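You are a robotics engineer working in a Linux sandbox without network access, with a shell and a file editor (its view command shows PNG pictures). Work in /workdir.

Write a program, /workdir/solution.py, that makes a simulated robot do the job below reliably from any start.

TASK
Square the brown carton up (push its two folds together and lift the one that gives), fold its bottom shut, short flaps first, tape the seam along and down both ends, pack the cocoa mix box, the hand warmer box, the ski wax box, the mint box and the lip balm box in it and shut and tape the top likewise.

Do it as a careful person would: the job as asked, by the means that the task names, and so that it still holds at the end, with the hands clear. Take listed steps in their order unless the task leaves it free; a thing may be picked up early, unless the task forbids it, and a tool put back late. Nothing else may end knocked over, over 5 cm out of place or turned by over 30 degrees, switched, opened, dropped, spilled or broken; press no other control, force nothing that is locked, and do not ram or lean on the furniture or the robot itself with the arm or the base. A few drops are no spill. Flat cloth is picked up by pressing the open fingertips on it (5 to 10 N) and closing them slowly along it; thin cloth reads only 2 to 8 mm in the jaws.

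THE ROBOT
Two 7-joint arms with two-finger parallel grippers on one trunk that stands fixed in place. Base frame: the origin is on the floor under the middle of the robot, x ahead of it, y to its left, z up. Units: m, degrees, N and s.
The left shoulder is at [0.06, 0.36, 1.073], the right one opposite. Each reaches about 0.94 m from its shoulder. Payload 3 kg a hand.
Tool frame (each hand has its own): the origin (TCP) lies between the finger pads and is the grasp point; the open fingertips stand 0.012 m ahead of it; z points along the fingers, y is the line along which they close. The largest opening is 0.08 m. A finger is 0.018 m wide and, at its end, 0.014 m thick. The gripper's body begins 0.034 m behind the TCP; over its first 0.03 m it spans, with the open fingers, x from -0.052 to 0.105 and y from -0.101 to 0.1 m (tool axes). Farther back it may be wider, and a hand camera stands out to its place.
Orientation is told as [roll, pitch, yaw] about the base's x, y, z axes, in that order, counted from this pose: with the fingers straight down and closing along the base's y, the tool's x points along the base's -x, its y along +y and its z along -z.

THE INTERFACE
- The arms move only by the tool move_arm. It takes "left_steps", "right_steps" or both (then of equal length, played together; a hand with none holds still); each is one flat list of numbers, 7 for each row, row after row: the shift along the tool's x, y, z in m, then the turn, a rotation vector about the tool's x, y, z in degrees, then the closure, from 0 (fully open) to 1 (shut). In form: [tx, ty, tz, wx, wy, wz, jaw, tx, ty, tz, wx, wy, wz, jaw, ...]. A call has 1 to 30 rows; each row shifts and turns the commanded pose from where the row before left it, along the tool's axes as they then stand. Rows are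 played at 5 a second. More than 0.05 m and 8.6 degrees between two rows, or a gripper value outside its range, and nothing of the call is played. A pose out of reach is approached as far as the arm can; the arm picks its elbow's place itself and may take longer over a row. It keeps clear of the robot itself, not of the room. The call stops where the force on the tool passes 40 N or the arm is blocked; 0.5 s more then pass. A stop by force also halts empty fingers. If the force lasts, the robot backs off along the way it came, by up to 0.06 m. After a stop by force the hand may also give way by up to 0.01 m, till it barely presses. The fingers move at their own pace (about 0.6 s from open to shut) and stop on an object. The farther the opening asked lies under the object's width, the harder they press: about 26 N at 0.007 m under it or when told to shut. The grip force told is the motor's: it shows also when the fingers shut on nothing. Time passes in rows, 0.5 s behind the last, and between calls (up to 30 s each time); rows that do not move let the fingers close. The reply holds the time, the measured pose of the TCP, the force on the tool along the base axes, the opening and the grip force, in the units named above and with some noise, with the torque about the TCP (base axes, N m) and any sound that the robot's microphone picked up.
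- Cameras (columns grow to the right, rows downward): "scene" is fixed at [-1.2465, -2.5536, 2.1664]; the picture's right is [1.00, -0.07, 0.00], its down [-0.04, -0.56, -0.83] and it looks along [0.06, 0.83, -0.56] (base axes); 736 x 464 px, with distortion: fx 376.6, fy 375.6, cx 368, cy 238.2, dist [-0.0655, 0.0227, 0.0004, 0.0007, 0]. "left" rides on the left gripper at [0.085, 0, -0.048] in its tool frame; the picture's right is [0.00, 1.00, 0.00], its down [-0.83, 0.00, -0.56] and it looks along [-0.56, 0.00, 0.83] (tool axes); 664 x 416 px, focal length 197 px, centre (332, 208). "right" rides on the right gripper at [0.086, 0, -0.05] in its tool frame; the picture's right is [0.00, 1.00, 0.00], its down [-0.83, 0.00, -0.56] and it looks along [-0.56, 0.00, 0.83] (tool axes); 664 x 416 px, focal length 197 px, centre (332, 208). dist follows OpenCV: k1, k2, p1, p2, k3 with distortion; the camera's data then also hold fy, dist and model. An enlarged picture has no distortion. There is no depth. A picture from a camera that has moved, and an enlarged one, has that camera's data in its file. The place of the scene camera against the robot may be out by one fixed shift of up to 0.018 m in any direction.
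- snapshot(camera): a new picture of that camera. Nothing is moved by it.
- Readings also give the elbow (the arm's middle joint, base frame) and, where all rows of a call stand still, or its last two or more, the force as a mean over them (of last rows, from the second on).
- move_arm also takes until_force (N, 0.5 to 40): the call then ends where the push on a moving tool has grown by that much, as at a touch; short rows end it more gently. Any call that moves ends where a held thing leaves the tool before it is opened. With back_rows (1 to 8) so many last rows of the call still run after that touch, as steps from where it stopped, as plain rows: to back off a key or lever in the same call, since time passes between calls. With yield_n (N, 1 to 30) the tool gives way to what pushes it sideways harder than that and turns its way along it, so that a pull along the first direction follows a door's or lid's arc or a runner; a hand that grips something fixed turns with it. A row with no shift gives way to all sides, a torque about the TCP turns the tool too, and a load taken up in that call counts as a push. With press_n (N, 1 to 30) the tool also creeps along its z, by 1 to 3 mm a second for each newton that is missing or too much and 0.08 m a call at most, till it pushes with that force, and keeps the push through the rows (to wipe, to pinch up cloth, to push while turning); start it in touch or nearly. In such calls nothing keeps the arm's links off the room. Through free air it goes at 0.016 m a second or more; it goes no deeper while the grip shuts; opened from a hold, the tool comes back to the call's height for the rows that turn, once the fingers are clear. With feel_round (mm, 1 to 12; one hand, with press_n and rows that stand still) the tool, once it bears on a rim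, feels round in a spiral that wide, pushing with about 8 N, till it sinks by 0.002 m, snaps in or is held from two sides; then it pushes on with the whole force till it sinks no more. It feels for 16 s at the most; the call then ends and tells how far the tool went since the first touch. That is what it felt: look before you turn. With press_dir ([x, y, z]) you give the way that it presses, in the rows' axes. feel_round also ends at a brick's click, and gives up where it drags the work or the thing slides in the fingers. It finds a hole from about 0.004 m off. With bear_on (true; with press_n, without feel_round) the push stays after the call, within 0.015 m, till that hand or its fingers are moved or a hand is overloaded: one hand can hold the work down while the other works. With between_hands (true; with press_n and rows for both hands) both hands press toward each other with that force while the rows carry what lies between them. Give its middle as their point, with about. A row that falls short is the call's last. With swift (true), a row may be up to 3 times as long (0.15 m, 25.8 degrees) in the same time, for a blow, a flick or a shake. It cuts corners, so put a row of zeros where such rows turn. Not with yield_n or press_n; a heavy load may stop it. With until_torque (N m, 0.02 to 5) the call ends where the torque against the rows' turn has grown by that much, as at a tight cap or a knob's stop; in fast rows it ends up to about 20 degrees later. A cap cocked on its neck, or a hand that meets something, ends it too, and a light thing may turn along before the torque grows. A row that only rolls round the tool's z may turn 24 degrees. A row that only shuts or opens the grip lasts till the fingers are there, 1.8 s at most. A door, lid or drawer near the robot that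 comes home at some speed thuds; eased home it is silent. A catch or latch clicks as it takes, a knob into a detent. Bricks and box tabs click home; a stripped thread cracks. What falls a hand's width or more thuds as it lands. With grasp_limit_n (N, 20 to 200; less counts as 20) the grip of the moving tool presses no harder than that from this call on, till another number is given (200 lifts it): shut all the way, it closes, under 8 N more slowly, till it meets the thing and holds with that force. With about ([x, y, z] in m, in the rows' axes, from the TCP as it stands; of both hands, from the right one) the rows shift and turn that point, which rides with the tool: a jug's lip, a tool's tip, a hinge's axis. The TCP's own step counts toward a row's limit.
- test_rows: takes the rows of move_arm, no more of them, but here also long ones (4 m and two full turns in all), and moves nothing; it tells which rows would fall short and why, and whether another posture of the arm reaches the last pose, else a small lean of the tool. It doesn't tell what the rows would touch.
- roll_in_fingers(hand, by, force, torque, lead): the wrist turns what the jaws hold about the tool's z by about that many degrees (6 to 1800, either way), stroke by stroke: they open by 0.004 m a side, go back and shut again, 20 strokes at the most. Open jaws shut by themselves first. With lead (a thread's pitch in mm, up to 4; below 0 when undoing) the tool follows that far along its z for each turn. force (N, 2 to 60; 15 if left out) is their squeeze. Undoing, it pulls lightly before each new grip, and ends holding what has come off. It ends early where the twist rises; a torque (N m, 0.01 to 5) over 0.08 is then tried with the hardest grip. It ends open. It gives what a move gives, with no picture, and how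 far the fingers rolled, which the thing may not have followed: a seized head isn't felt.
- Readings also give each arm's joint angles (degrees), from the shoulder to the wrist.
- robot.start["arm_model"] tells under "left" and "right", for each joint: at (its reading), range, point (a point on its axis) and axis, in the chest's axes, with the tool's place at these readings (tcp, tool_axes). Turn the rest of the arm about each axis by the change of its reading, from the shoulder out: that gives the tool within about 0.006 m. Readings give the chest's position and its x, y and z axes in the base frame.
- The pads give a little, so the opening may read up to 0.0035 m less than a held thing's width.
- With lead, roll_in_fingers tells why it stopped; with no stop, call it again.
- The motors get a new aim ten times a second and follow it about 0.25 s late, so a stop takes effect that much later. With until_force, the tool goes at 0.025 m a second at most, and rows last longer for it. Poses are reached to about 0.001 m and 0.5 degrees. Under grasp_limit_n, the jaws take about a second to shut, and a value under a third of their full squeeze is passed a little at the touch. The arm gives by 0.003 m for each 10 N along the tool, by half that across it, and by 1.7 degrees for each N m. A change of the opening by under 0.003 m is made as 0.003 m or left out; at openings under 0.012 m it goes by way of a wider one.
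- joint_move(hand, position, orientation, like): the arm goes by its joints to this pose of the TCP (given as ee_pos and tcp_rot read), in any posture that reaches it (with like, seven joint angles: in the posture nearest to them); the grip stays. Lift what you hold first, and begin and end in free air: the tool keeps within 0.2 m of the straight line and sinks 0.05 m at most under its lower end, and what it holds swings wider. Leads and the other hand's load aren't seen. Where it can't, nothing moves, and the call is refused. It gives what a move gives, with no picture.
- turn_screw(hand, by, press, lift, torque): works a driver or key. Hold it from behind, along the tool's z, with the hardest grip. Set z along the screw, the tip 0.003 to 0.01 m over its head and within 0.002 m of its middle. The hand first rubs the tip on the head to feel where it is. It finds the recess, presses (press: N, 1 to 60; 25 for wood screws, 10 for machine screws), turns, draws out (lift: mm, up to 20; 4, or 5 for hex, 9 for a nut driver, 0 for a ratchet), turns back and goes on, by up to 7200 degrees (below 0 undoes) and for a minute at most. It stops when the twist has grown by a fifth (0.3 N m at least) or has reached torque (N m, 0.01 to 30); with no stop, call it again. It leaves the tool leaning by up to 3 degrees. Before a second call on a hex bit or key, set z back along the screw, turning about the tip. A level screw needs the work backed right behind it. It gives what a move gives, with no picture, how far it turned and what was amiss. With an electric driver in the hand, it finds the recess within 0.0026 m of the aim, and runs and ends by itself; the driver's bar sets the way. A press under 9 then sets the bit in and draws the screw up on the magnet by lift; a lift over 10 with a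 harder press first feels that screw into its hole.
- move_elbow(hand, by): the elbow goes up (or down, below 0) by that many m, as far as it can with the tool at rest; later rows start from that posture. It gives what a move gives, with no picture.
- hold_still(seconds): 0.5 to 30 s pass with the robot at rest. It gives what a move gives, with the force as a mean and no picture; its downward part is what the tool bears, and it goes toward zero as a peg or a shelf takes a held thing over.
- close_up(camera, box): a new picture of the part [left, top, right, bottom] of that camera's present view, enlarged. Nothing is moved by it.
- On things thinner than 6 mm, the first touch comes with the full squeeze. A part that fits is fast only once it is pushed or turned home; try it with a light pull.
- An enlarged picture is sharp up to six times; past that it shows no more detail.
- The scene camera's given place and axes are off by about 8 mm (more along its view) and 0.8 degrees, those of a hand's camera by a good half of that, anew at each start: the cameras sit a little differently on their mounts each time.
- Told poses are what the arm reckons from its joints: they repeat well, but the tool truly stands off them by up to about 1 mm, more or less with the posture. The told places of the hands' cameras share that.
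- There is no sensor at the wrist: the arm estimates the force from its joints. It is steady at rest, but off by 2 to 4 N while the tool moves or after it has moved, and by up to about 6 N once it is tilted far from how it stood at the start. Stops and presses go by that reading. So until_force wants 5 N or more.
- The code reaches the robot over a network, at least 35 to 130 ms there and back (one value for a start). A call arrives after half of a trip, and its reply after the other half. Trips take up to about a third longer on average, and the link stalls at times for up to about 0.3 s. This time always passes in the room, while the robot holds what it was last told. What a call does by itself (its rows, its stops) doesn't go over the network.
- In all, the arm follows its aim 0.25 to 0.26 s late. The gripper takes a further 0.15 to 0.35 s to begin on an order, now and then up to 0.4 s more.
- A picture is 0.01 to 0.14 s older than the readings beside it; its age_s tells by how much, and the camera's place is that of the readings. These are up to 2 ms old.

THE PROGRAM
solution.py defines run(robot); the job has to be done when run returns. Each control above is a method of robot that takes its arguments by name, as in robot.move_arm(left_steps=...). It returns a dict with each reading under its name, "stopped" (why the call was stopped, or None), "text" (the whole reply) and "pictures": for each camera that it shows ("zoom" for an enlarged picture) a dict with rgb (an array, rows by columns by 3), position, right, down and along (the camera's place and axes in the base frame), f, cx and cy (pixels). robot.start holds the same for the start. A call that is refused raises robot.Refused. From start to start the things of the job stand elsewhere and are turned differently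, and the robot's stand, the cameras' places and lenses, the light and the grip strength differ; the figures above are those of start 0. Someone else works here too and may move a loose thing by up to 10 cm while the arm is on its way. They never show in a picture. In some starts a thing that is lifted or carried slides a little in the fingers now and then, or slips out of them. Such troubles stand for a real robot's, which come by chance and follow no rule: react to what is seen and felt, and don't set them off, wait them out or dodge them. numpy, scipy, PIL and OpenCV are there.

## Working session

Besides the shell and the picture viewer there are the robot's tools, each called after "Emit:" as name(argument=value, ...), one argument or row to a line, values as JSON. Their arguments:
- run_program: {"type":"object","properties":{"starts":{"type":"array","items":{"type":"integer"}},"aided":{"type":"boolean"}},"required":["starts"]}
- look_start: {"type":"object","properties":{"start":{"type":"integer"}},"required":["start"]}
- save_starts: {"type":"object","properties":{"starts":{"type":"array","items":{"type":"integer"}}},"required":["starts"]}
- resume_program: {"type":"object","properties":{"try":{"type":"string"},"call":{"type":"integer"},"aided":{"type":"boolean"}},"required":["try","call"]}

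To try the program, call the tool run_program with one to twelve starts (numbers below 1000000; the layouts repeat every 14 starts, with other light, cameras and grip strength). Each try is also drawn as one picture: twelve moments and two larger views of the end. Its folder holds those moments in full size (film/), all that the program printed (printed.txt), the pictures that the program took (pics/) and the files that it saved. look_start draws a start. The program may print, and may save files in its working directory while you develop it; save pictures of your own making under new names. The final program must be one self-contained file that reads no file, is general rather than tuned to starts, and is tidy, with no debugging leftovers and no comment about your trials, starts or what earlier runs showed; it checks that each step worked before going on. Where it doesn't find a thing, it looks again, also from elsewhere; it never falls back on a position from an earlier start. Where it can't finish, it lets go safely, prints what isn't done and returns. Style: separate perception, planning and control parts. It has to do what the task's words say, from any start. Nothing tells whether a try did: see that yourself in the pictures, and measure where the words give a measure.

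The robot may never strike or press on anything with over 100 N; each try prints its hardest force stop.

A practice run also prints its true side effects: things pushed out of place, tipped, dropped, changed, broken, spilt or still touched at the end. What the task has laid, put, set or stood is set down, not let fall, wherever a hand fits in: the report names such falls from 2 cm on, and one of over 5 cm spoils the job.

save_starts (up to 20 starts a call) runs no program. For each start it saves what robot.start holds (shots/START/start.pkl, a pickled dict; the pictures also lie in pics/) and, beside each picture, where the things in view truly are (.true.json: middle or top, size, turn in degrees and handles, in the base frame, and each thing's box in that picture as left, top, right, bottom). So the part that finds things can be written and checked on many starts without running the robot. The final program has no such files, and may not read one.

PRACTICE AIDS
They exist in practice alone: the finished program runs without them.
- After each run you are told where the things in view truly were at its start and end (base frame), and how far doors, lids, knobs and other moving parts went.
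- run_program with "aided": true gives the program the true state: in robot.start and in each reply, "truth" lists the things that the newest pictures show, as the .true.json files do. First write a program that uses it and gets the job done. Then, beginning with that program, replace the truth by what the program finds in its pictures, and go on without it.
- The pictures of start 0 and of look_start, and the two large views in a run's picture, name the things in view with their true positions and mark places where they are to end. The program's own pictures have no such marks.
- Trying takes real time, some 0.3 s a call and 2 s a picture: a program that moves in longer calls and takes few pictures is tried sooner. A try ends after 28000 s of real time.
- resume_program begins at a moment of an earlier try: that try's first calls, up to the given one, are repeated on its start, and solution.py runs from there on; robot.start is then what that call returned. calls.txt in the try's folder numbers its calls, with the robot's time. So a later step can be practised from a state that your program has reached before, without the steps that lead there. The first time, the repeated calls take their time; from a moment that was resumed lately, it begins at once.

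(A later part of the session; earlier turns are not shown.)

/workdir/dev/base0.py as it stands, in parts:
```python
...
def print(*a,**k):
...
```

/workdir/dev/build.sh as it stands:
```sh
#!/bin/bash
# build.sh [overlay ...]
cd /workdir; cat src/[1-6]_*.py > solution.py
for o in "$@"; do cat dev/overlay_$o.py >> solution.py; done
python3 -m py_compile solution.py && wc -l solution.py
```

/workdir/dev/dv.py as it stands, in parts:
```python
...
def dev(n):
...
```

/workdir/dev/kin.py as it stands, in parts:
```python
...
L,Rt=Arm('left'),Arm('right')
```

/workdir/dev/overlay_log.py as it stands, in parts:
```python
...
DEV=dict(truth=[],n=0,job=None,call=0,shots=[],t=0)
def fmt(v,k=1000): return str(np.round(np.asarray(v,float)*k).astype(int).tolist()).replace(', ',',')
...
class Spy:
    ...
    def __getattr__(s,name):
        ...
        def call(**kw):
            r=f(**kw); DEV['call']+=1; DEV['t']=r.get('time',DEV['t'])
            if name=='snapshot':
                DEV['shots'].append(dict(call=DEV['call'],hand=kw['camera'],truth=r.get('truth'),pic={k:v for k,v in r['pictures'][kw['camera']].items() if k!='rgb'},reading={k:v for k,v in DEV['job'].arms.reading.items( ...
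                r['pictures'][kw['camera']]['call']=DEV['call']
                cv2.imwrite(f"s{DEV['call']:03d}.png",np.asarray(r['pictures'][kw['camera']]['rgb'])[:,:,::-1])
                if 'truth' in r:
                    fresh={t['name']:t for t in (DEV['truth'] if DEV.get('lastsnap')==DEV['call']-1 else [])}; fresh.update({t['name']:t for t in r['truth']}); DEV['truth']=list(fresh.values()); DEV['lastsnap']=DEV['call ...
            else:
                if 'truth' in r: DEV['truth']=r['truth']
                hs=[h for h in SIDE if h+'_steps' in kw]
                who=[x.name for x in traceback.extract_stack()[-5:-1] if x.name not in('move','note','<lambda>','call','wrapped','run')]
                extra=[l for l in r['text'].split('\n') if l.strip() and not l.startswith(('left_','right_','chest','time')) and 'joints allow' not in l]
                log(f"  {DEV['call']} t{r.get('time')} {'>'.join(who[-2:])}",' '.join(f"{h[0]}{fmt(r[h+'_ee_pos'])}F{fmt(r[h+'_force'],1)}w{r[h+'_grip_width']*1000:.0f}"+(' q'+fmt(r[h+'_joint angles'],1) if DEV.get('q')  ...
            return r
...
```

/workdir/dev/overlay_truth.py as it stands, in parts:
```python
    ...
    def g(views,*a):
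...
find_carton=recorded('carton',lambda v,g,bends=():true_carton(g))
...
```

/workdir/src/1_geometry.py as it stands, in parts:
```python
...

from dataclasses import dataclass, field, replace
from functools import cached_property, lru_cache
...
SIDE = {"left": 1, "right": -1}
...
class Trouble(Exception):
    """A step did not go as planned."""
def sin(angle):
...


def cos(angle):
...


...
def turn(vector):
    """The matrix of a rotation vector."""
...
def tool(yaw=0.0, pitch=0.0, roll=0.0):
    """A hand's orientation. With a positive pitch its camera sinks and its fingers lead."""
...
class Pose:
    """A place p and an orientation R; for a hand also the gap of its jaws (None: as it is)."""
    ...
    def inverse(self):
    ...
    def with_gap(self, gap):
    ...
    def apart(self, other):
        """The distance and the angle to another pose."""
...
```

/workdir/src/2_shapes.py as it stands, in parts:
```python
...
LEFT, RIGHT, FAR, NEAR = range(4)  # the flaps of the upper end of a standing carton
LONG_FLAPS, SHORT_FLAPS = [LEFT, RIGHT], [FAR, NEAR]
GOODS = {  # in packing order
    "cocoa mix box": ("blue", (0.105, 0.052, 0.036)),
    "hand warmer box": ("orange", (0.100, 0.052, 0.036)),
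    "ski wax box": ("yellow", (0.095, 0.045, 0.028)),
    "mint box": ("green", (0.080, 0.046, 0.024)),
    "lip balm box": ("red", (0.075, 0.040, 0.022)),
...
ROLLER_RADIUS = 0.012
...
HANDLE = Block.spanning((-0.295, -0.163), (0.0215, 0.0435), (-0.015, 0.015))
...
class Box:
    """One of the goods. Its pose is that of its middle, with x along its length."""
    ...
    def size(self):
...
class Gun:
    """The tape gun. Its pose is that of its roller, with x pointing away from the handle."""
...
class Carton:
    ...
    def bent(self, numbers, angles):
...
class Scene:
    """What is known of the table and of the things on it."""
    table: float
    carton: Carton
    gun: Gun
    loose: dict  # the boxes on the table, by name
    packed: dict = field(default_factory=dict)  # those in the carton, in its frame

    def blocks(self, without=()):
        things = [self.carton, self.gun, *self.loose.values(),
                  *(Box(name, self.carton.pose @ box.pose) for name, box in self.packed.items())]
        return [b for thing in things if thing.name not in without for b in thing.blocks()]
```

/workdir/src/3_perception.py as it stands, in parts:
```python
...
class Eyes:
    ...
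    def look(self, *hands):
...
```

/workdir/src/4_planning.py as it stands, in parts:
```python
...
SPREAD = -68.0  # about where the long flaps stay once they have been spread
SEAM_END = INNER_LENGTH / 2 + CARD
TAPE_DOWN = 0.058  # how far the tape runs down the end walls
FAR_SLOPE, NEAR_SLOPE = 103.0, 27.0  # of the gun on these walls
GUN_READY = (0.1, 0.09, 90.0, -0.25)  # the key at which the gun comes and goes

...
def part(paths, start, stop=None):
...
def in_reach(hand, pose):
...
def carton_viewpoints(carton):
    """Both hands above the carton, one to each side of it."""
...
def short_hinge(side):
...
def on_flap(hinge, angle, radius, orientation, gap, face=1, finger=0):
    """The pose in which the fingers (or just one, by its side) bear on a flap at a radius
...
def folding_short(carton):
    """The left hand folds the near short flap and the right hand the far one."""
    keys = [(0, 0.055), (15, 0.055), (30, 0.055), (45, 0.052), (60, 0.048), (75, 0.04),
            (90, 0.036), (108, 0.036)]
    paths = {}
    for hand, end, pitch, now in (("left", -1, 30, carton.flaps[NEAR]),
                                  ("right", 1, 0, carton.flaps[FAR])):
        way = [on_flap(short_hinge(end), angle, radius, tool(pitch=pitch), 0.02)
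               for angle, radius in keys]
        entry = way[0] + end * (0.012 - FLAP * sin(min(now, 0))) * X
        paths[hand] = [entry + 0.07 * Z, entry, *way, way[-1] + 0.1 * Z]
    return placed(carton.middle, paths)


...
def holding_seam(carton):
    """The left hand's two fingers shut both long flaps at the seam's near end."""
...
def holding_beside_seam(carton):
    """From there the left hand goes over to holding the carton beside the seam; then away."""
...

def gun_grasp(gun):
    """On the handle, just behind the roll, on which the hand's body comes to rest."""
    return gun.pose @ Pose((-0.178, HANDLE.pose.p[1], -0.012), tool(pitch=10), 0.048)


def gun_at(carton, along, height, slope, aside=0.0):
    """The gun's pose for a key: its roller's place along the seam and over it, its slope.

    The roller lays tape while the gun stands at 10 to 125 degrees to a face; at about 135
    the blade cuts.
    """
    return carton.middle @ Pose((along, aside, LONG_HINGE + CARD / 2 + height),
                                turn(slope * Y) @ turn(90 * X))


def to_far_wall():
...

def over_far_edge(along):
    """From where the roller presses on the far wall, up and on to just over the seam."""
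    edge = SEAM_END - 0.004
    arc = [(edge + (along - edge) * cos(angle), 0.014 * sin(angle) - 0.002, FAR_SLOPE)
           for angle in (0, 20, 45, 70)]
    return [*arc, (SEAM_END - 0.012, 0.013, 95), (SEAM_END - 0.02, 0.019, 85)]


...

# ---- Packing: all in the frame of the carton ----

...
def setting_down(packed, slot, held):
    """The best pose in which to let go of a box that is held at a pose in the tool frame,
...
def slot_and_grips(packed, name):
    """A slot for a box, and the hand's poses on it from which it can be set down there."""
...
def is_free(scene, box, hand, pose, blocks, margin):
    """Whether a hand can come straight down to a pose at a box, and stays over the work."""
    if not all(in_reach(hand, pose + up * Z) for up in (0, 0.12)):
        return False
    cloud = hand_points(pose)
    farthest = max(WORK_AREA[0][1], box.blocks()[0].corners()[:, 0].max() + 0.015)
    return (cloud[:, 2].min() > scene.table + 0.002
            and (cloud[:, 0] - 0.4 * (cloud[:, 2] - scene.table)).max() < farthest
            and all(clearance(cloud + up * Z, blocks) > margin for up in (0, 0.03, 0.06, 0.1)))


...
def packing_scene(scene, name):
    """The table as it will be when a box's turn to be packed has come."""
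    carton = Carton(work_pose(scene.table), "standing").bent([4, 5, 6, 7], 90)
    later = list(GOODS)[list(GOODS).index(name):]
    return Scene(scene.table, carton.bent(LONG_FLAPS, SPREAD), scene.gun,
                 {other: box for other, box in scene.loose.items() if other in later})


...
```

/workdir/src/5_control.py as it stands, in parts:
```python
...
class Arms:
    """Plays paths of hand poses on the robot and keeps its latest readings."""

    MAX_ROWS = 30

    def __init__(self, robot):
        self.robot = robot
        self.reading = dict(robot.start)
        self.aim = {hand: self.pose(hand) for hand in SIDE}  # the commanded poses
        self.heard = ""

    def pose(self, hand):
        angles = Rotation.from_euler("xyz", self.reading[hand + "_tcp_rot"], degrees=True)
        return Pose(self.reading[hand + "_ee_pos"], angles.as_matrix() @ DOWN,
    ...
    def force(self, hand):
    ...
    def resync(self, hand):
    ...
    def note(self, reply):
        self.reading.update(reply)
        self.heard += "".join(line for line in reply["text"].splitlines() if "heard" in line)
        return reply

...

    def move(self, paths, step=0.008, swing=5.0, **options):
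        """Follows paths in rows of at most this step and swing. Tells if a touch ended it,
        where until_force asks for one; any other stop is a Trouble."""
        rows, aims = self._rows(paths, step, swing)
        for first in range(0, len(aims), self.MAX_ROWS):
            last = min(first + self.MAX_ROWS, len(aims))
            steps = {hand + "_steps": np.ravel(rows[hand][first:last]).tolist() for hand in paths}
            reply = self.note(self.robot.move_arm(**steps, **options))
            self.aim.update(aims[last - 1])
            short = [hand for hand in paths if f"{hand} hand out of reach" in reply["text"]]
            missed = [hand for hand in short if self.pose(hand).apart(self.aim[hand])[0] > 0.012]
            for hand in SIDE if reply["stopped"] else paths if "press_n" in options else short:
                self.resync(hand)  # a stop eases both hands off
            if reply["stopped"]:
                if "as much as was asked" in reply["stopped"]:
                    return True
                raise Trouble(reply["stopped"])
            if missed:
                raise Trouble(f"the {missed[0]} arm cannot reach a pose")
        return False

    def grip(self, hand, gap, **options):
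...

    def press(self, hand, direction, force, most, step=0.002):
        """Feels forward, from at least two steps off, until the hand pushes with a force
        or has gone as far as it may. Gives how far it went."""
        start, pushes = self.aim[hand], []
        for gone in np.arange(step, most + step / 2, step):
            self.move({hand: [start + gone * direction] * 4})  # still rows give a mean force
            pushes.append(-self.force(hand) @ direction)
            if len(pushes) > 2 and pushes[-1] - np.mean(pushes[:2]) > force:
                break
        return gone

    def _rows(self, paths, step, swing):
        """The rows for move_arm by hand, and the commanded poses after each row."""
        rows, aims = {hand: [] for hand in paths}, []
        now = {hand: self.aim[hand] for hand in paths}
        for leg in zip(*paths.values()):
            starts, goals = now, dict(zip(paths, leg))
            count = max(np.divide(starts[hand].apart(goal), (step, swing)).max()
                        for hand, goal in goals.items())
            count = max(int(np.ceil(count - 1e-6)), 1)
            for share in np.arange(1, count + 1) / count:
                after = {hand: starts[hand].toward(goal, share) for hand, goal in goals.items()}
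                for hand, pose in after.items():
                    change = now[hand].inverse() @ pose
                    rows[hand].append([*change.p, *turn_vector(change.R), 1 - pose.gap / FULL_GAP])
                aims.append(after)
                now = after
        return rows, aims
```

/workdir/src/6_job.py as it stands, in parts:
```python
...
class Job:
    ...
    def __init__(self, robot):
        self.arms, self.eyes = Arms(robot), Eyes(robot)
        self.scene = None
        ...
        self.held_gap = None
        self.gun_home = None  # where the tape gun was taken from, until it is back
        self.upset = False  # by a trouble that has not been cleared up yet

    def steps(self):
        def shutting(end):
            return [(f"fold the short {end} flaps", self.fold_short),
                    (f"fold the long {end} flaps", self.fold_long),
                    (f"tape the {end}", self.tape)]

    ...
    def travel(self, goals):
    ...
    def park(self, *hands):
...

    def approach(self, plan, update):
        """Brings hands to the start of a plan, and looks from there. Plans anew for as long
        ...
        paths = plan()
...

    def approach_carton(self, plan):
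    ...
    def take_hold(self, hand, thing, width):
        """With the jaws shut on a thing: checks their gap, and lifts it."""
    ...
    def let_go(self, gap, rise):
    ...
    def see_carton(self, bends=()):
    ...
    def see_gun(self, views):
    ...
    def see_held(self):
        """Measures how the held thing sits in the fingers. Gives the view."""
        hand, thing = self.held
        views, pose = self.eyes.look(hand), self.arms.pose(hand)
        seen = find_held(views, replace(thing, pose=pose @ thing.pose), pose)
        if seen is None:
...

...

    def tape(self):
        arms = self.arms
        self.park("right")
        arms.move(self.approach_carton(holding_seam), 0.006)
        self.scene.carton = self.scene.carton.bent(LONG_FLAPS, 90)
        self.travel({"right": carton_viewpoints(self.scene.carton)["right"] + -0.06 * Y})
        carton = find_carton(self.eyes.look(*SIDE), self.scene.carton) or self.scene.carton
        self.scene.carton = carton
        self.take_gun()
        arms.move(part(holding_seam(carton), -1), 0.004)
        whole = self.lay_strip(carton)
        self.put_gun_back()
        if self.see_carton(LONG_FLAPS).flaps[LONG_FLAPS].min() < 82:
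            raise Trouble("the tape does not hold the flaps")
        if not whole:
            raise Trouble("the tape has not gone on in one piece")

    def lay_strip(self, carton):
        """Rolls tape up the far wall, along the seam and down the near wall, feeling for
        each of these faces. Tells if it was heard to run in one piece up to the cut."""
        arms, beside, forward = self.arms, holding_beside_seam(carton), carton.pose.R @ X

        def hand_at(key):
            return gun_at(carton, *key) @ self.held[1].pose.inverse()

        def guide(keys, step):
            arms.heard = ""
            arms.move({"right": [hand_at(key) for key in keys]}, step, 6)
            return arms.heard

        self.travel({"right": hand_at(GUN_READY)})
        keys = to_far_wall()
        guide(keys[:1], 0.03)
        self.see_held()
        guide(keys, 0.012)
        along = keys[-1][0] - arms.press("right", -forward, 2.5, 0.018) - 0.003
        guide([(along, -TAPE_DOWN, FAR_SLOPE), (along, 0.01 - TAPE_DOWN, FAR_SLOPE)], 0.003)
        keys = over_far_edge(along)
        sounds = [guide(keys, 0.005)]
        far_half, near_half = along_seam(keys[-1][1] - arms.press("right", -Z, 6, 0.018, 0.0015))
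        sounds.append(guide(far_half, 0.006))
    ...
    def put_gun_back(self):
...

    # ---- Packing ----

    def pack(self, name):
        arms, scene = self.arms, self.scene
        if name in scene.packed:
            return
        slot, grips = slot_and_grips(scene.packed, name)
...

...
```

View /workdir/v/a.png

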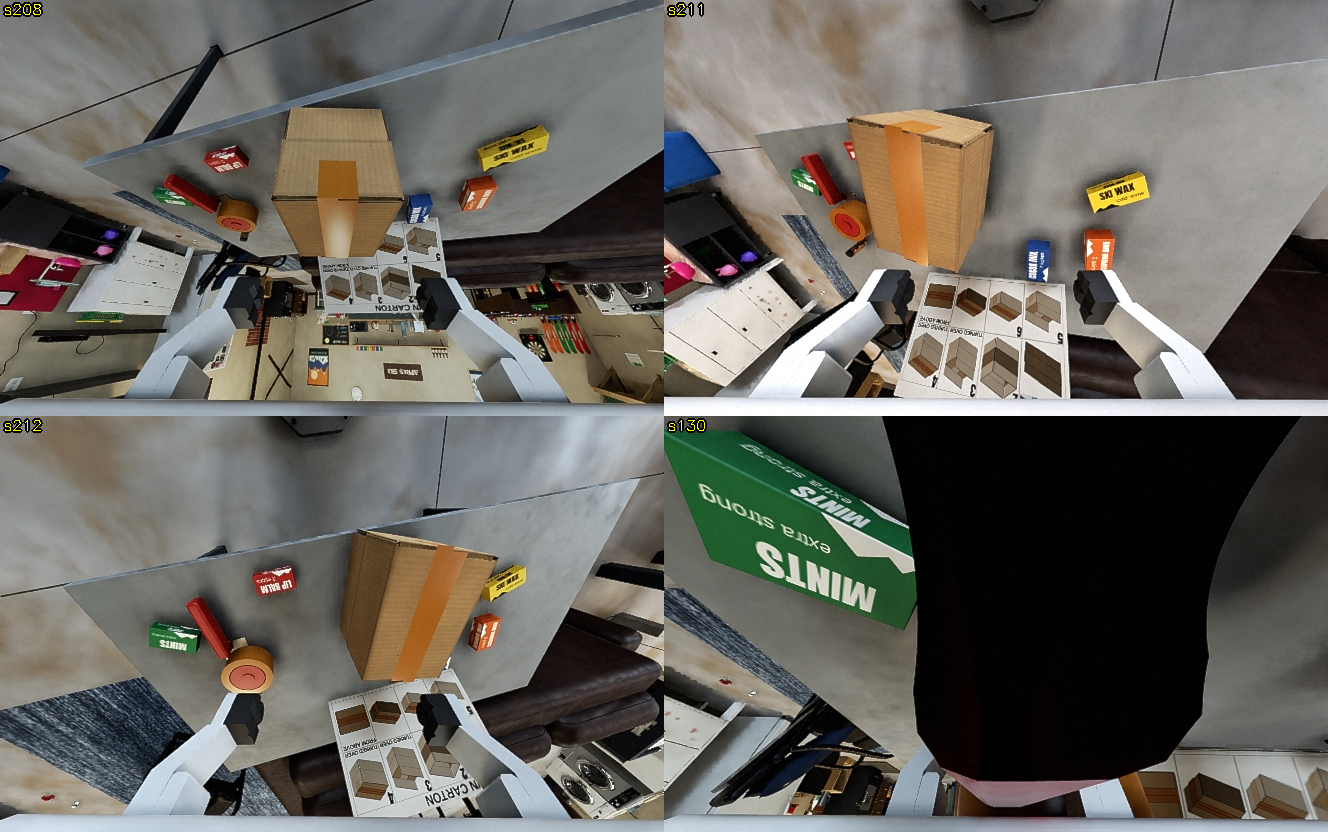

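```bash
cd /workdir; python3 - <<'EOF'
import re
def sub(f,a,b):
    s=open(f).read(); assert s.count(a)==1,(f,a,s.count(a)); open(f,'w').write(s.replace(a,b))
def between(f,a,b,new):
    s=open(f).read(); i=s.index(a); j=s.index(b,i); open(f,'w').write(s[:i]+new+s[j:])
P='src/4_planning.py'; J='src/6_job.py'; C='src/5_control.py'
sub(P,'''TAPE_DOWN = 0.058  # how far the tape runs down the end walls
FAR_SLOPE, NEAR_SLOPE = 103.0, 27.0  # of the gun on these walls''','''TAPE_DOWN = 0.052  # how far the tape runs down the end walls
FAR_SLOPE, NEAR_SLOPE = 110.0, 3.0  # of the gun on these walls''')
sub(P,'''    for hand, end, pitch, now in (("left", -1, 30, carton.flaps[NEAR]),
                                  ("right", 1, 0, carton.flaps[FAR])):
        way = [on_flap(short_hinge(end), angle, radius, tool(pitch=pitch), 0.02)
               for angle, radius in keys]''','''    for hand, end, lean, now in (("left", -1, turn(-8 * X) @ tool(pitch=33), carton.flaps[NEAR]),
                                 ("right", 1, tool(roll=12), carton.flaps[FAR])):
        way = [on_flap(short_hinge(end), angle, radius, lean, 0.02) for angle, radius in keys]''')
sub(P,'''    """The left hand folds the near short flap and the right hand the far one."""''','''    """The left hand folds the near short flap and the right hand the far one. They lean
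    apart, to leave room between the arms."""''')
between(P,'def gun_grasp(gun):','def gun_at(','''def taking_gun(gun):
    """Down over the handle, forward until a finger butts against the roll, and on down until
    the hand rests on the handle. Both contacts keep the gun from turning in the jaws."""
    keys = ((-0.009, 0.08, 0.048), (-0.009, 0.005, 0.048), (-0.009, 0.005, 0.028),
            (0.004, 0.005, 0.028), (0.004, -0.008, 0.028))
    return {"right": [gun.pose @ (GUN_GRIP + (x, 0, z)).with_gap(gap) for x, z, gap in keys]}


''')
sub(P,'''GUN_READY = (0.1''','''GUN_GRIP = Pose((-0.171, HANDLE.pose.p[1], -0.006), tool(pitch=14))  # in the gun's frame
GUN_READY = (0.1''')
between(P,'def over_far_edge(along):','# ---- Packing: all','''def over_far_edge():
    """From the top of the far wall round its edge, to just over the seam."""
    arc = [(SEAM_END - 0.002 + 0.014 * cos(angle), 0.014 * sin(angle) - 0.002, FAR_SLOPE - angle / 5)
           for angle in (10, 40, 70)]
    return [*arc, (SEAM_END - 0.008, ROLLER_RADIUS + 0.006, 85)]


def along_seam(height):
    """At the height at which the roller presses: the far half, and the near half with the
    way round the edge to just before the near wall."""
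    arc = [(0.002 - SEAM_END - 0.014 * sin(angle), (height + 0.002) * cos(angle) - 0.002,
            48 - angle / 4) for angle in (0, 25, 50, 75)]
    return ([(SEAM_END - 0.04, height, 75), (SEAM_END - 0.09, height, 75)],
            [(0.06 - SEAM_END, height, 65), (0.01 - SEAM_END, height, 52), *arc,
             (-SEAM_END - ROLLER_RADIUS - 0.006, -0.008, NEAR_SLOPE)])


def cutting(along):
    """From the tape's end on the near wall: the cut, and away."""
    return ([(along, -TAPE_DOWN, 53), (-SEAM_END - 0.045, -TAPE_DOWN, 53)],
            [(-SEAM_END - 0.045, 0.07, 53), (0, 0.07, 75), GUN_READY])


''')
between(C,'    def press(self','    def _rows','''    def press(self, hand, direction, force, most, step=0.002, sound=None):
        """Feels forward, from at least two steps off, until the hand pushes with a force, a
        sound is heard or it has gone as far as it may. Gives how far it went."""
        start, pushes, heard = self.aim[hand], [], len(self.heard)
        for gone in np.arange(step, most + step / 2, step):
            self.move({hand: [start + gone * direction] * 4})  # still rows give a mean force
            pushes.append(-self.force(hand) @ direction)
            if sound in self.heard[heard:] or pushes[-1] - np.mean(pushes[:2]) > force:
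                break
        return gone

''')
sub(C,'''        self.heard = ""
''','''        self.heard = []  # all sounds so far
''')
sub(C,'''        self.heard += "".join(line for line in reply["text"].splitlines() if "heard" in line)
''','''        for line in reply["text"].splitlines():
            self.heard += line.partition("heard:")[2].replace(",", " ").split()
''')
sub(J,'''                    (f"tape the {end}", self.tape)]''','''                    (f"tape the {end}", self.tape),
                    (f"put the tape gun back from the {end}", self.return_gun)]''')
between(J,'    def tape(self):','    # ---- Packing ----','''    def tape(self):
        arms = self.arms
        self.park("right")
        arms.move(self.approach_carton(holding_seam), 0.006)
        self.scene.carton = self.scene.carton.bent(LONG_FLAPS, 90)
        self.travel({"right": carton_viewpoints(self.scene.carton)["right"] + -0.06 * Y})
        carton = find_carton(self.eyes.look(*SIDE), self.scene.carton) or self.scene.carton
        self.scene.carton = carton
        self.take_gun()
        arms.move(part(holding_seam(carton), -1), 0.004)
        self.travel({"right": self.gun_hand(GUN_READY)})
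        taped = [self.tape_far_wall(), self.tape_seam(), self.tape_near_wall()]
        arms.move(part(holding_beside_seam(carton), 5), 0.015)
        if not all(taped):
            raise Trouble("the tape was not heard to go on all the way")
        self.travel({"left": carton_viewpoints(carton)["left"]})
        carton = find_carton(self.eyes.look("left"), carton, LONG_FLAPS) or self.see_carton(LONG_FLAPS)
        if carton.flaps[LONG_FLAPS].min() < 80:
            raise Trouble("the tape does not hold the flaps")

    def gun_hand(self, key):
        return gun_at(self.scene.carton, *key) @ self.held[1].pose.inverse()

    def guide(self, keys, step):
        """Takes the gun through keys. Counts the rips that tape makes as it is laid."""
        heard = len(self.arms.heard)
        self.arms.move({"right": [self.gun_hand(key) for key in keys]}, step, 6)
        return self.arms.heard[heard:].count("rip")

    def press_roller(self, direction, force, most):
        """Feels forward until the tape sticks. Gives how far it went, and the rips."""
        heard = len(self.arms.heard)
        gone = self.arms.press("right", self.scene.carton.pose.R @ direction, force, most, sound="rip")
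        return gone, self.arms.heard[heard:].count("rip")

    def tape_far_wall(self):
        keys = to_far_wall()
        self.guide(keys[:1], 0.03)
        self.see_held()
        self.guide(keys, 0.012)
        gone, rips = self.press_roller(-X, 5.5, 0.026)
        for along in keys[-1][0] - gone - (0.001, 0.004, 0.007):
            rips += self.guide([(along, -TAPE_DOWN, FAR_SLOPE), (along, 0.006 - TAPE_DOWN, FAR_SLOPE)],
                               0.003)
            if rips:
                break
        return rips + self.guide([(along - 0.002, -0.004, FAR_SLOPE)], 0.005) >= 2

    def tape_seam(self):
        """Halfway along, the left hand gets out of the gun's way."""
        beside, keys = holding_beside_seam(self.scene.carton), over_far_edge()
        self.guide(keys, 0.005)
        gone, rips = self.press_roller(-Z, 8, 0.016)
        far_half, near_half = along_seam(keys[-1][1] - gone - 0.0005)
        rips += self.guide(far_half, 0.006)
        self.arms.move(part(beside, 0, 1), 0.01)
        self.arms.move(part(beside, 1, 4), 0.03, 8)
        self.arms.move(part(beside, 4, 5), 0.005)
        return rips + self.guide(near_half, 0.007) >= 6

    def tape_near_wall(self):
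        along, height, slope = along_seam(0)[1][-1]
        gone, rips = self.press_roller(X, 7, 0.016)
        along += gone + 0.0015
        rips += self.guide([(along, height, slope), (along + 0.0015, -TAPE_DOWN, slope)], 0.005)
        cut, away = cutting(along)
        self.guide(cut, 0.012)
        self.guide(away, 0.025)
        return rips >= 2

    def take_gun(self):
        arms = self.arms
        paths = self.approach(lambda: taking_gun(self.scene.gun), self.see_gun)
        arms.move(part(paths, 0, 2), 0.012)
        arms.move(part(paths, 2, 3), 0.002)
        arms.move(part(paths, 3), 0.001, until_force=10)
        arms.grip("right", 0.0, grasp_limit_n=200)
        self.gun_home = self.gun_home or self.scene.gun.pose
        sunk = arms.pose("right").p[2] - self.scene.gun.pose.p[2] - GUN_GRIP.p[2]
        self.take_hold("right", Gun((GUN_GRIP + sunk * Z).inverse()), HANDLE.size[1])

    def return_gun(self):
        if self.gun_home is None:
            return
        arms = self.arms
        if self.held is None:
            self.take_gun()
        down = self.gun_home @ self.held[1].pose.inverse()
        self.travel({"right": down + 0.05 * Z})
        arms.move({"right": [down + 0.015 * Z]})
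        arms.move({"right": [down + -0.01 * Z]}, 0.002, until_force=8)
        self.scene.gun = Gun(self.gun_home)
        self.let_go(0.048, 0.08)
        self.see_gun(self.eyes.look("right"))
        if np.greater(self.scene.gun.pose.apart(self.gun_home), (0.025, 12)).any():
            raise Trouble("the tape gun does not lie where it belongs")
        self.gun_home = None

''')
sub(J,'''            self.put_gun_back()
        elif''','''            self.return_gun()
        elif''')
sub(J,'''        views, pose = self.eyes.look(hand), self.arms.pose(hand)
        seen = find_held''','''        views = self.eyes.look("left" if isinstance(thing, Gun) else hand)  # the handle blinds its own
        pose = self.arms.pose(hand)
        seen = find_held''')
EOF
grep -n "heard" runs/055_start3/log.txt | head -3 | cut -c1-50; grep -rn "heard" runs/055_start3/calls.txt | head -3 | cut -c1-200; grep -n "twist\|last_joint" src/4_planning.py | head; grep -n -B6 -A2 "at its end" runs/051_start9/log.txt | head -24 | cut -c1-260; python3 -c "
import sys; sys.path.insert(0,'dev')
from kin import *; print(L.rng.T,Rt.rng.T)"
```

```text
45:  154 t326.7 exp_strip>roll r[846,-105,1027]F[5
47:  156 t329.6 exp_strip>roll r[846,-105,1047]F[3
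49:  158 t332.4 exp_strip>roll r[846,-105,1065]F[5
39:def wrist_twist(hand, orientation):
40:    """The twist of an orientation, within the turn that this hand's last joint has."""
41:    return nearest(swing_and_twist(orientation)[1], -45 * SIDE[hand])
49:    last_joint = SIDE[hand] * (wrist_twist(hand, pose.R) - bearing(arm))
51:    return outward < stretch < 0.712 and -203 < last_joint < 112
54:def transit(scene, starts, twists, goals, load=None):
56:    ends = {hand: (swing_and_twist(starts[hand].R)[0], swing_and_twist(goal.R)[0],
57:                   twists[hand], wrist_twist(hand, goal.R)) for hand, goal in goals.items()}
228-   see carton: standing[661,-60,739] yaw-16.5 skew2.2 [-72,-74,0,0,90,91,90,92] 
229-== pack the cocoa mix box (call 239, t 524.8)
230-  240 t527.5 park>travel r[559,-400,1078]F[0,-1,2]w80 bT-74 fT-74 l wall88 [680,14,792]-17/90
231-  241 t534.7 approach>travel l[779,328,841]F[0,-1,0]w74 bT-74 fT-74 [680,14,792]-17/90
232-   see box: cocoa mix box[816,325,758] yaw175.0 tilt0 
233-  243 t535.5 approach_box>approach l[779,328,841]F[0,-1,0]w74 bT-74 fT-74 [680,14,792]-17/90
234:  244 t537.2 pack>take_box l[780,327,832]F[0,-1,0]w74 bT-74 fT-74 [680,14,792]-17/90 left hand out of reach, approached as far as the arm can: row 2 (row 2: joint 3, 7 at its end (1 is at the shoulder); short by 0.011 m and 1.0 degrees
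235-TROUBLE pack the cocoa mix box the left arm cannot reach a pose
236-== recover (call 244)
--
250-   see box: lip balm box[838,-310,751] yaw138.0 tilt0 
251-== pack the cocoa mix box (call 257, t 551.1)
252-  258 t552.8 park>travel r[560,-400,1079]F[2,-1,0]w80 bT-74 fT-74 l wall88 [680,14,792]-17/90
253-  259 t559.2 approach>travel l[781,329,843]F[0,0,1]w74 bT-74 fT-74 [680,14,792]-17/90
254-   see box: cocoa mix box[816,325,758] yaw175.0 tilt0 
255-  261 t560.0 approach_box>approach l[781,329,843]F[0,0,1]w74 bT-74 fT-74 [680,14,792]-17/90
256:  262 t561.1 pack>take_box l[782,328,824]F[0,1,-1]w74 bT-74 fT-74 [680,14,792]-17/90 left hand out of reach, approached as far as the arm can: row 3 (row 3: joint 3, 7 at its end (1 is at the shoulder); short by 0.011 m and 1.0 degrees
257-TROUBLE pack the cocoa mix box the left arm cannot reach a pose
258-== recover (call 262)
--
272-   see box: lip balm box[838,-310,751] yaw138.0 tilt0 
273-== pack the cocoa mix box (call 275, t 575.0)
274-  276 t576.8 park>travel r[560,-400,1080]F[1,0,0]w80 bT-74 fT-74 l wall88 [680,14,792]-17/90
275-  277 t583.2 approach>travel l[780,329,842]F[0,0,1]w74 bT-74 fT-74 [680,14,792]-17/90
[[-164.  -99. -164.    6. -164.  -33. -209.]
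 [ 164.   99.  164.  174.  164.  179.  119.]] [[-164.  -99. -164.    6. -164.  -33. -209.]
 [ 164.   99.  164.  174.  164.  179.  119.]]
```

```bash
cd /workdir; python3 - <<'EOF'
import sys; sys.path.insert(0,'dev')
from dv import *
for r in ('51_9','51_6'):
  for s in dev(r)['shots']:
    if 225<s['call']<(280 if r=='51_9' else 300) and s['hand']=='left': q=s['reading']; print(r,s['call'],np.round(q['left_joint angles']).astype(int),np.round(q['left_ee_pos'],2),np.round(q['left_tcp_rot']),np.round(q['left_elbow'],2))
EOF
grep -rh "heard" runs/055_start3/log.txt | head -3 | cut -c100-220; grep -n "test_rows" -r dev/*.py | head -3
```

```text
51_9 227 [-93 -55  85  99  64  97 -21] [0.61 0.12 1.09] [-12.   4.  -8.] [0.16 0.11 1.26]
51_9 230 [-114  -60  108   86   84   91  -30] [0.69 0.05 0.96] [-30.   0. -16.] [0.25 0.13 1.21]
51_9 238 [-94 -56  84  98  65  98 -21] [0.61 0.12 1.09] [-12.   4.  -7.] [0.16 0.11 1.26]
51_9 242 [-160  -42  164  103   38   14 -209] [0.78 0.33 0.84] [  0.  24. 175.] [0.32 0.29 1.25]
51_9 248 [-97 -26 107 102  38  78  -8] [0.61 0.12 1.09] [-12.   4.  -8.] [0.16 0.21 1.35]
51_9 250 [-97 -26 107 102  38  78  -8] [0.61 0.12 1.09] [-12.   4.  -8.] [0.16 0.21 1.35]
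51_9 253 [-97 -26 106 102  38  77  -8] [0.61 0.12 1.09] [-12.   4.  -8.] [0.16 0.21 1.35]
51_9 256 [-78 -24  78 122  26  66 -12] [0.58 0.3  1.07] [-0.  0.  0.] [0.12 0.23 1.37]
51_9 260 [-160  -42  164  103   36   14 -209] [0.78 0.33 0.84] [ -1.  25. 175.] [0.32 0.29 1.25]
51_9 266 [-98 -25 108 102  37  77  -7] [0.61 0.12 1.09] [-12.   4.  -7.] [0.16 0.22 1.35]
51_9 268 [-98 -25 108 102  37  77  -7] [0.61 0.12 1.09] [-12.   4.  -7.] [0.16 0.22 1.35]
51_9 271 [-98 -25 108 102  37  77  -7] [0.61 0.12 1.09] [-12.   4.  -7.] [0.16 0.22 1.35]
51_9 274 [-76 -21  77 122  23  64 -10] [0.58 0.3  1.07] [-0.  0. -0.] [0.12 0.25 1.38]
51_9 278 [-160  -42  164  103   37   14 -209] [0.78 0.33 0.84] [ -0.  25. 175.] [0.32 0.29 1.25]
51_6 226 [-94 -60  81  98  69 101 -22] [0.61 0.12 1.09] [-12.   4.  -8.] [0.16 0.1  1.24]
51_6 230 [-122  -80  110   83   87   48 -202] [0.83 0.24 0.84] [   0.   25. -176.] [0.3  0.14 1.1 ]
51_6 238 [-111  -78   96   56   75   87   25] [ 0.71 -0.08  0.96] [ 0. -5. 12.] [0.25 0.1  1.13]
51_6 239 [-111  -78   96   56   75   87   25] [ 0.71 -0.08  0.96] [ 0. -5. 12.] [0.25 0.1  1.13]
51_6 245 [-111  -78   98   57   73   85   25] [ 0.71 -0.08  0.95] [ 0. -5. 12.] [0.25 0.1  1.13]
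51_6 247 [-119  -77  104   94   78   76  -25] [0.72 0.29 0.84] [-0. -0.  5.] [0.28 0.12 1.12]
51_6 254 [-114  -76  100   53   73   90   26] [ 0.7  -0.08  0.95] [-0. -0. 12.] [0.26 0.11 1.13]
51_6 255 [-114  -76  100   53   73   90   26] [ 0.7  -0.08  0.95] [-0. -0. 12.] [0.26 0.11 1.13]
51_6 261 [-108  -77   98   61   73   84   24] [ 0.7  -0.08  0.95] [-0. -5. 12.] [0.23 0.09 1.13]
51_6 263 [-118  -60  107  125   96   89   36] [0.59 0.32 0.84] [-0. 37. 96.] [0.26 0.15 1.21]
51_6 271 [ -98  -60  108   84   60   82 -162] [ 0.62 -0.04  0.96] [   0.   -5. -168.] [0.18 0.09 1.21]
51_6 272 [ -98  -60  108   84   60   82 -162] [ 0.62 -0.04  0.96] [   0.   -5. -168.] [0.18 0.09 1.21]
51_6 278 [ -98  -60  108   85   60   81 -162] [ 0.62 -0.04  0.95] [   0.   -5. -168.] [0.18 0.09 1.21]
```

```bash
cd /workdir; awk '/== pack the ski/{f=1} /== pack the lip/{f=0} f' runs/051_start6/log.txt | sed 's/ bT.*//' | cut -c1-200; python3 - <<'EOF'
exec(''.join(open(f'/workdir/src/{n}.py').read() for n in ('1_geometry','2_shapes','4_planning')))
packed={}
for name,(_,size) in GOODS.items():
    slot,grips=slot_and_grips(packed,name)
    print(name,slot.p.round(3),[(round(g.p[0]*1000),round(np.degrees(np.arcsin(g.R[0,2]))),round(1000*setting_down(packed,slot,Box(name,g.inverse()))[1]),round(np.degrees(np.arcsin(abs((setting_down(packed,slot,Box(name,g.inverse()))[0]@g.inverse()).R[2,0]))))) for g in grips])
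    packed[name]=Box(name,slot+size[2]/2*Z)
EOF
```

```text
== pack the ski wax box (call 261, t 552.3)
  262 t557.4 approach>travel l[591,320,835]F[-3,-1,2]w67
   see box: ski wax box[594,288,754] yaw97.0 tilt0 
  264 t558.2 approach_box>approach l[590,320,835]F[-3,-1,2]w67
  265 t560.2 pack>take_box l[590,320,765]F[-1,-3,2]w67
  266 t562.1 take_box>grip l[590,320,765]F[-1,-2,2]w44
  267 t563.2 is_holding>wait 
  268 t564.8 take_box>take_hold l[590,320,815]F[-1,-2,-1]w44
  269 t571.6 approach>travel l[610,81,992]F[-1,0,0]w44
  270 t575.1 approach>travel l[621,-39,956]F[-2,-2,-1]w44
   see held: ski wax box[638,-35,927] yaw-168.0 tilt42  moved[-1,0,-1] [0,0,0]
   see there: True 
  273 t576.1 pack>approach l[620,-39,958]F[-2,-3,-1]w44
  274 t578.7 pack l[621,-39,846]F[-1,-1,2]w44
  275 t580.9 pack l[620,-39,818]F[0,0,4]w44
  276 t582.5 let_go>grip l[620,-39,818]F[0,-1,4]w53
  277 t584.9 pack>let_go l[621,-39,947]F[-2,-2,-1]w53
   see box: ski wax box[613,-37,761] yaw-168.0 tilt0 
== pack the mint box (call 278, t 584.9)
  279 t591.6 park>travel l[559,280,1080]F[-3,-2,0]w80
  280 t595.4 approach>travel r[816,-275,830]F[1,-1,0]w68
   see box: mint box[815,-250,752] yaw-90.0 tilt0 
  282 t596.2 approach_box>approach r[816,-274,831]F[0,0,1]w68
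  283 t598.2 pack>take_box r[816,-275,762]F[1,0,1]w68
  284 t600.2 take_box>grip r[816,-275,761]F[0,0,1]w45
  285 t601.2 is_holding>wait 
  286 t602.8 take_box>take_hold r[816,-275,810]F[-1,-1,-1]w45
  287 t609.7 approach>travel r[691,-132,985]F[-1,-1,-1]w45
  288 t613.7 approach>travel r[611,-40,961]F[-1,-2,-1]w45
   see held: mint box[628,-36,941] yaw-168.3 tilt28  moved[-1,-1,-2] [0,0,0]
   see there: True 
  291 t614.7 pack>approach r[611,-42,963]F[0,-2,-2]w45
  292 t617.2 pack r[611,-41,852]F[0,-2,0]w45
  293 t619.4 pack r[612,-41,824]F[0,-2,0]w45
  294 t620.8 let_go>grip r[612,-41,824]F[0,-2,0]w54
  295 t623.2 pack>let_go r[612,-41,952]F[-1,-1,0]w54
   see box: mint box[618,-38,787] yaw-167.0 tilt0 
cocoa mix box [ 0.043 -0.008  0.007] [(36, -25, -2, 30), (36, -31, -2, 36), (36, -37, -2, 37), (36, -18, 0, 28), (36, -10, 8, 25)]
hand warmer box [ 0.043 -0.008  0.043] [(0, 0, -2, 5), (0, 10, -2, 5), (0, -10, -2, 10), (34, 0, -2, 20), (0, 20, -2, 10), (34, -10, -2, 25), (34, -18, -2, 28), (34, -25, -2, 30), (34, -31, -2, 31), (34, -37, -2, 37)]
ski wax box [-0.046  0.013  0.007] [(32, -37, -2, 42), (32, -31, 2, 41), (32, -25, 6, 35)]
mint box [-0.046  0.013  0.035] [(24, -18, -2, 28), (24, -25, -2, 30), (24, -31, -2, 36), (24, -37, -2, 37), (24, -10, 4, 25), (0, 20, 10, 15)]
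lip balm box [-0.046  0.013  0.059] [(0, 0, -2, 0), (22, 0, -2, 15), (0, 10, -2, 5), (0, -10, -2, 10), (22, -10, -2, 20), (0, 20, -2, 10), (22, -18, -2, 28), (22, -25, -2, 30), (22, -31, -2, 31), (22, -37, -2, 37)]
```

```bash
cd /workdir; cat > dev/ed.py <<'EOF'
def sub(f,a,b):
    s=open(f).read(); assert s.count(a)==1,(f,a,s.count(a)); open(f,'w').write(s.replace(a,b))
def between(f,a,b,new):
    s=open(f).read(); i=s.index(a); j=s.index(b,i); open(f,'w').write(s[:i]+new+s[j:])
G,S,V,P,C,J=['/workdir/src/'+n+'.py' for n in ('1_geometry','2_shapes','3_perception','4_planning','5_control','6_job')]
EOF
python3 - <<'EOF'
import sys; sys.path.insert(0,'dev')
from ed import *
sub(C,'''    MAX_ROWS = 30
''','''    MAX_ROWS = 30
    PLAIN_POSTURE = [0, 0, 0, 120, 0, 60, 0]
''')
sub(C,'''        self.heard = []  # all sounds so far
''','''        self.heard = []  # all sounds so far
        self.missed = []  # the poses that an arm has failed to reach
''')
sub(C,'''            for hand in SIDE if reply["stopped"] else''','''            self.missed += [self.aim[hand] for hand in missed]
            for hand in SIDE if reply["stopped"] else''')
sub(C,'''    def move(self, paths,''','''    def is_wound_up(self, hand):
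        """Whether the upper arm has drifted far round, which costs it reach and room."""
        return np.abs(self.reading[hand + "_joint angles"])[[0, 2]].max() > 55

    def unwind(self, hand):
        """Goes back to the plain posture, with the hand about where it is."""
        with suppress(self.robot.Refused):
            self.note(self.robot.joint_move(
                hand=hand, position=self.reading[hand + "_ee_pos"],
                orientation=self.reading[hand + "_tcp_rot"], like=self.PLAIN_POSTURE))
            self.resync(hand)

    def move(self, paths,''')
sub(G,'from dataclasses','from contextlib import suppress\nfrom dataclasses')
sub(S,'''  # those in the carton, in its frame
''','''  # those in the carton, in its frame
    missed: list = field(default_factory=list)  # hand poses that have proved out of reach
''')
sub(P,'''    if not all(in_reach(hand, pose + up * Z) for up in (0, 0.12)):
        return False
''','''    if (not all(in_reach(hand, pose + up * Z) for up in (0, 0.12))
            or any(np.less(pose.apart(other), (0.13, 20)).all() for other in scene.missed)):
        return False
''')
sub(P,'''    return Scene(scene.table, carton.bent(LONG_FLAPS, SPREAD), scene.gun,
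                 {other: box for other, box in scene.loose.items() if other in later})''','''    return replace(scene, carton=carton.bent(LONG_FLAPS, SPREAD), packed={},
                   loose={other: box for other, box in scene.loose.items() if other in later})''')
sub(J,'''    def approach(self, plan, update):''','''    def unwind(self):
        holding = self.held[0] if self.held else None
        for hand in SIDE:
            if hand != holding and self.arms.is_wound_up(hand):
                self.park(hand)
                self.arms.unwind(hand)

    def approach(self, plan, update):''')
sub(J,'''                    self.upset = False
                step()''','''                    self.upset = False
                if self.scene:
                    self.unwind()
                step()''')
sub(J,'''        arms, scene = self.arms, self.scene
        if self.held and not''','''        arms, scene = self.arms, self.scene
        scene.missed = arms.missed
        if self.held and not''')
sub('dev/overlay_log.py',"+(' q'+fmt(r[h+'_joint angles'],1) if DEV.get('q') else '') for h in hs),","+(' q'+fmt(r[h+'_joint angles'],1) if DEV.get('q') or name=='joint_move' else '') for h in hs+[kw['hand']]*('hand' in kw)),")
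EOF
dev/build.sh log truth
```

```text
1677 solution.py
```

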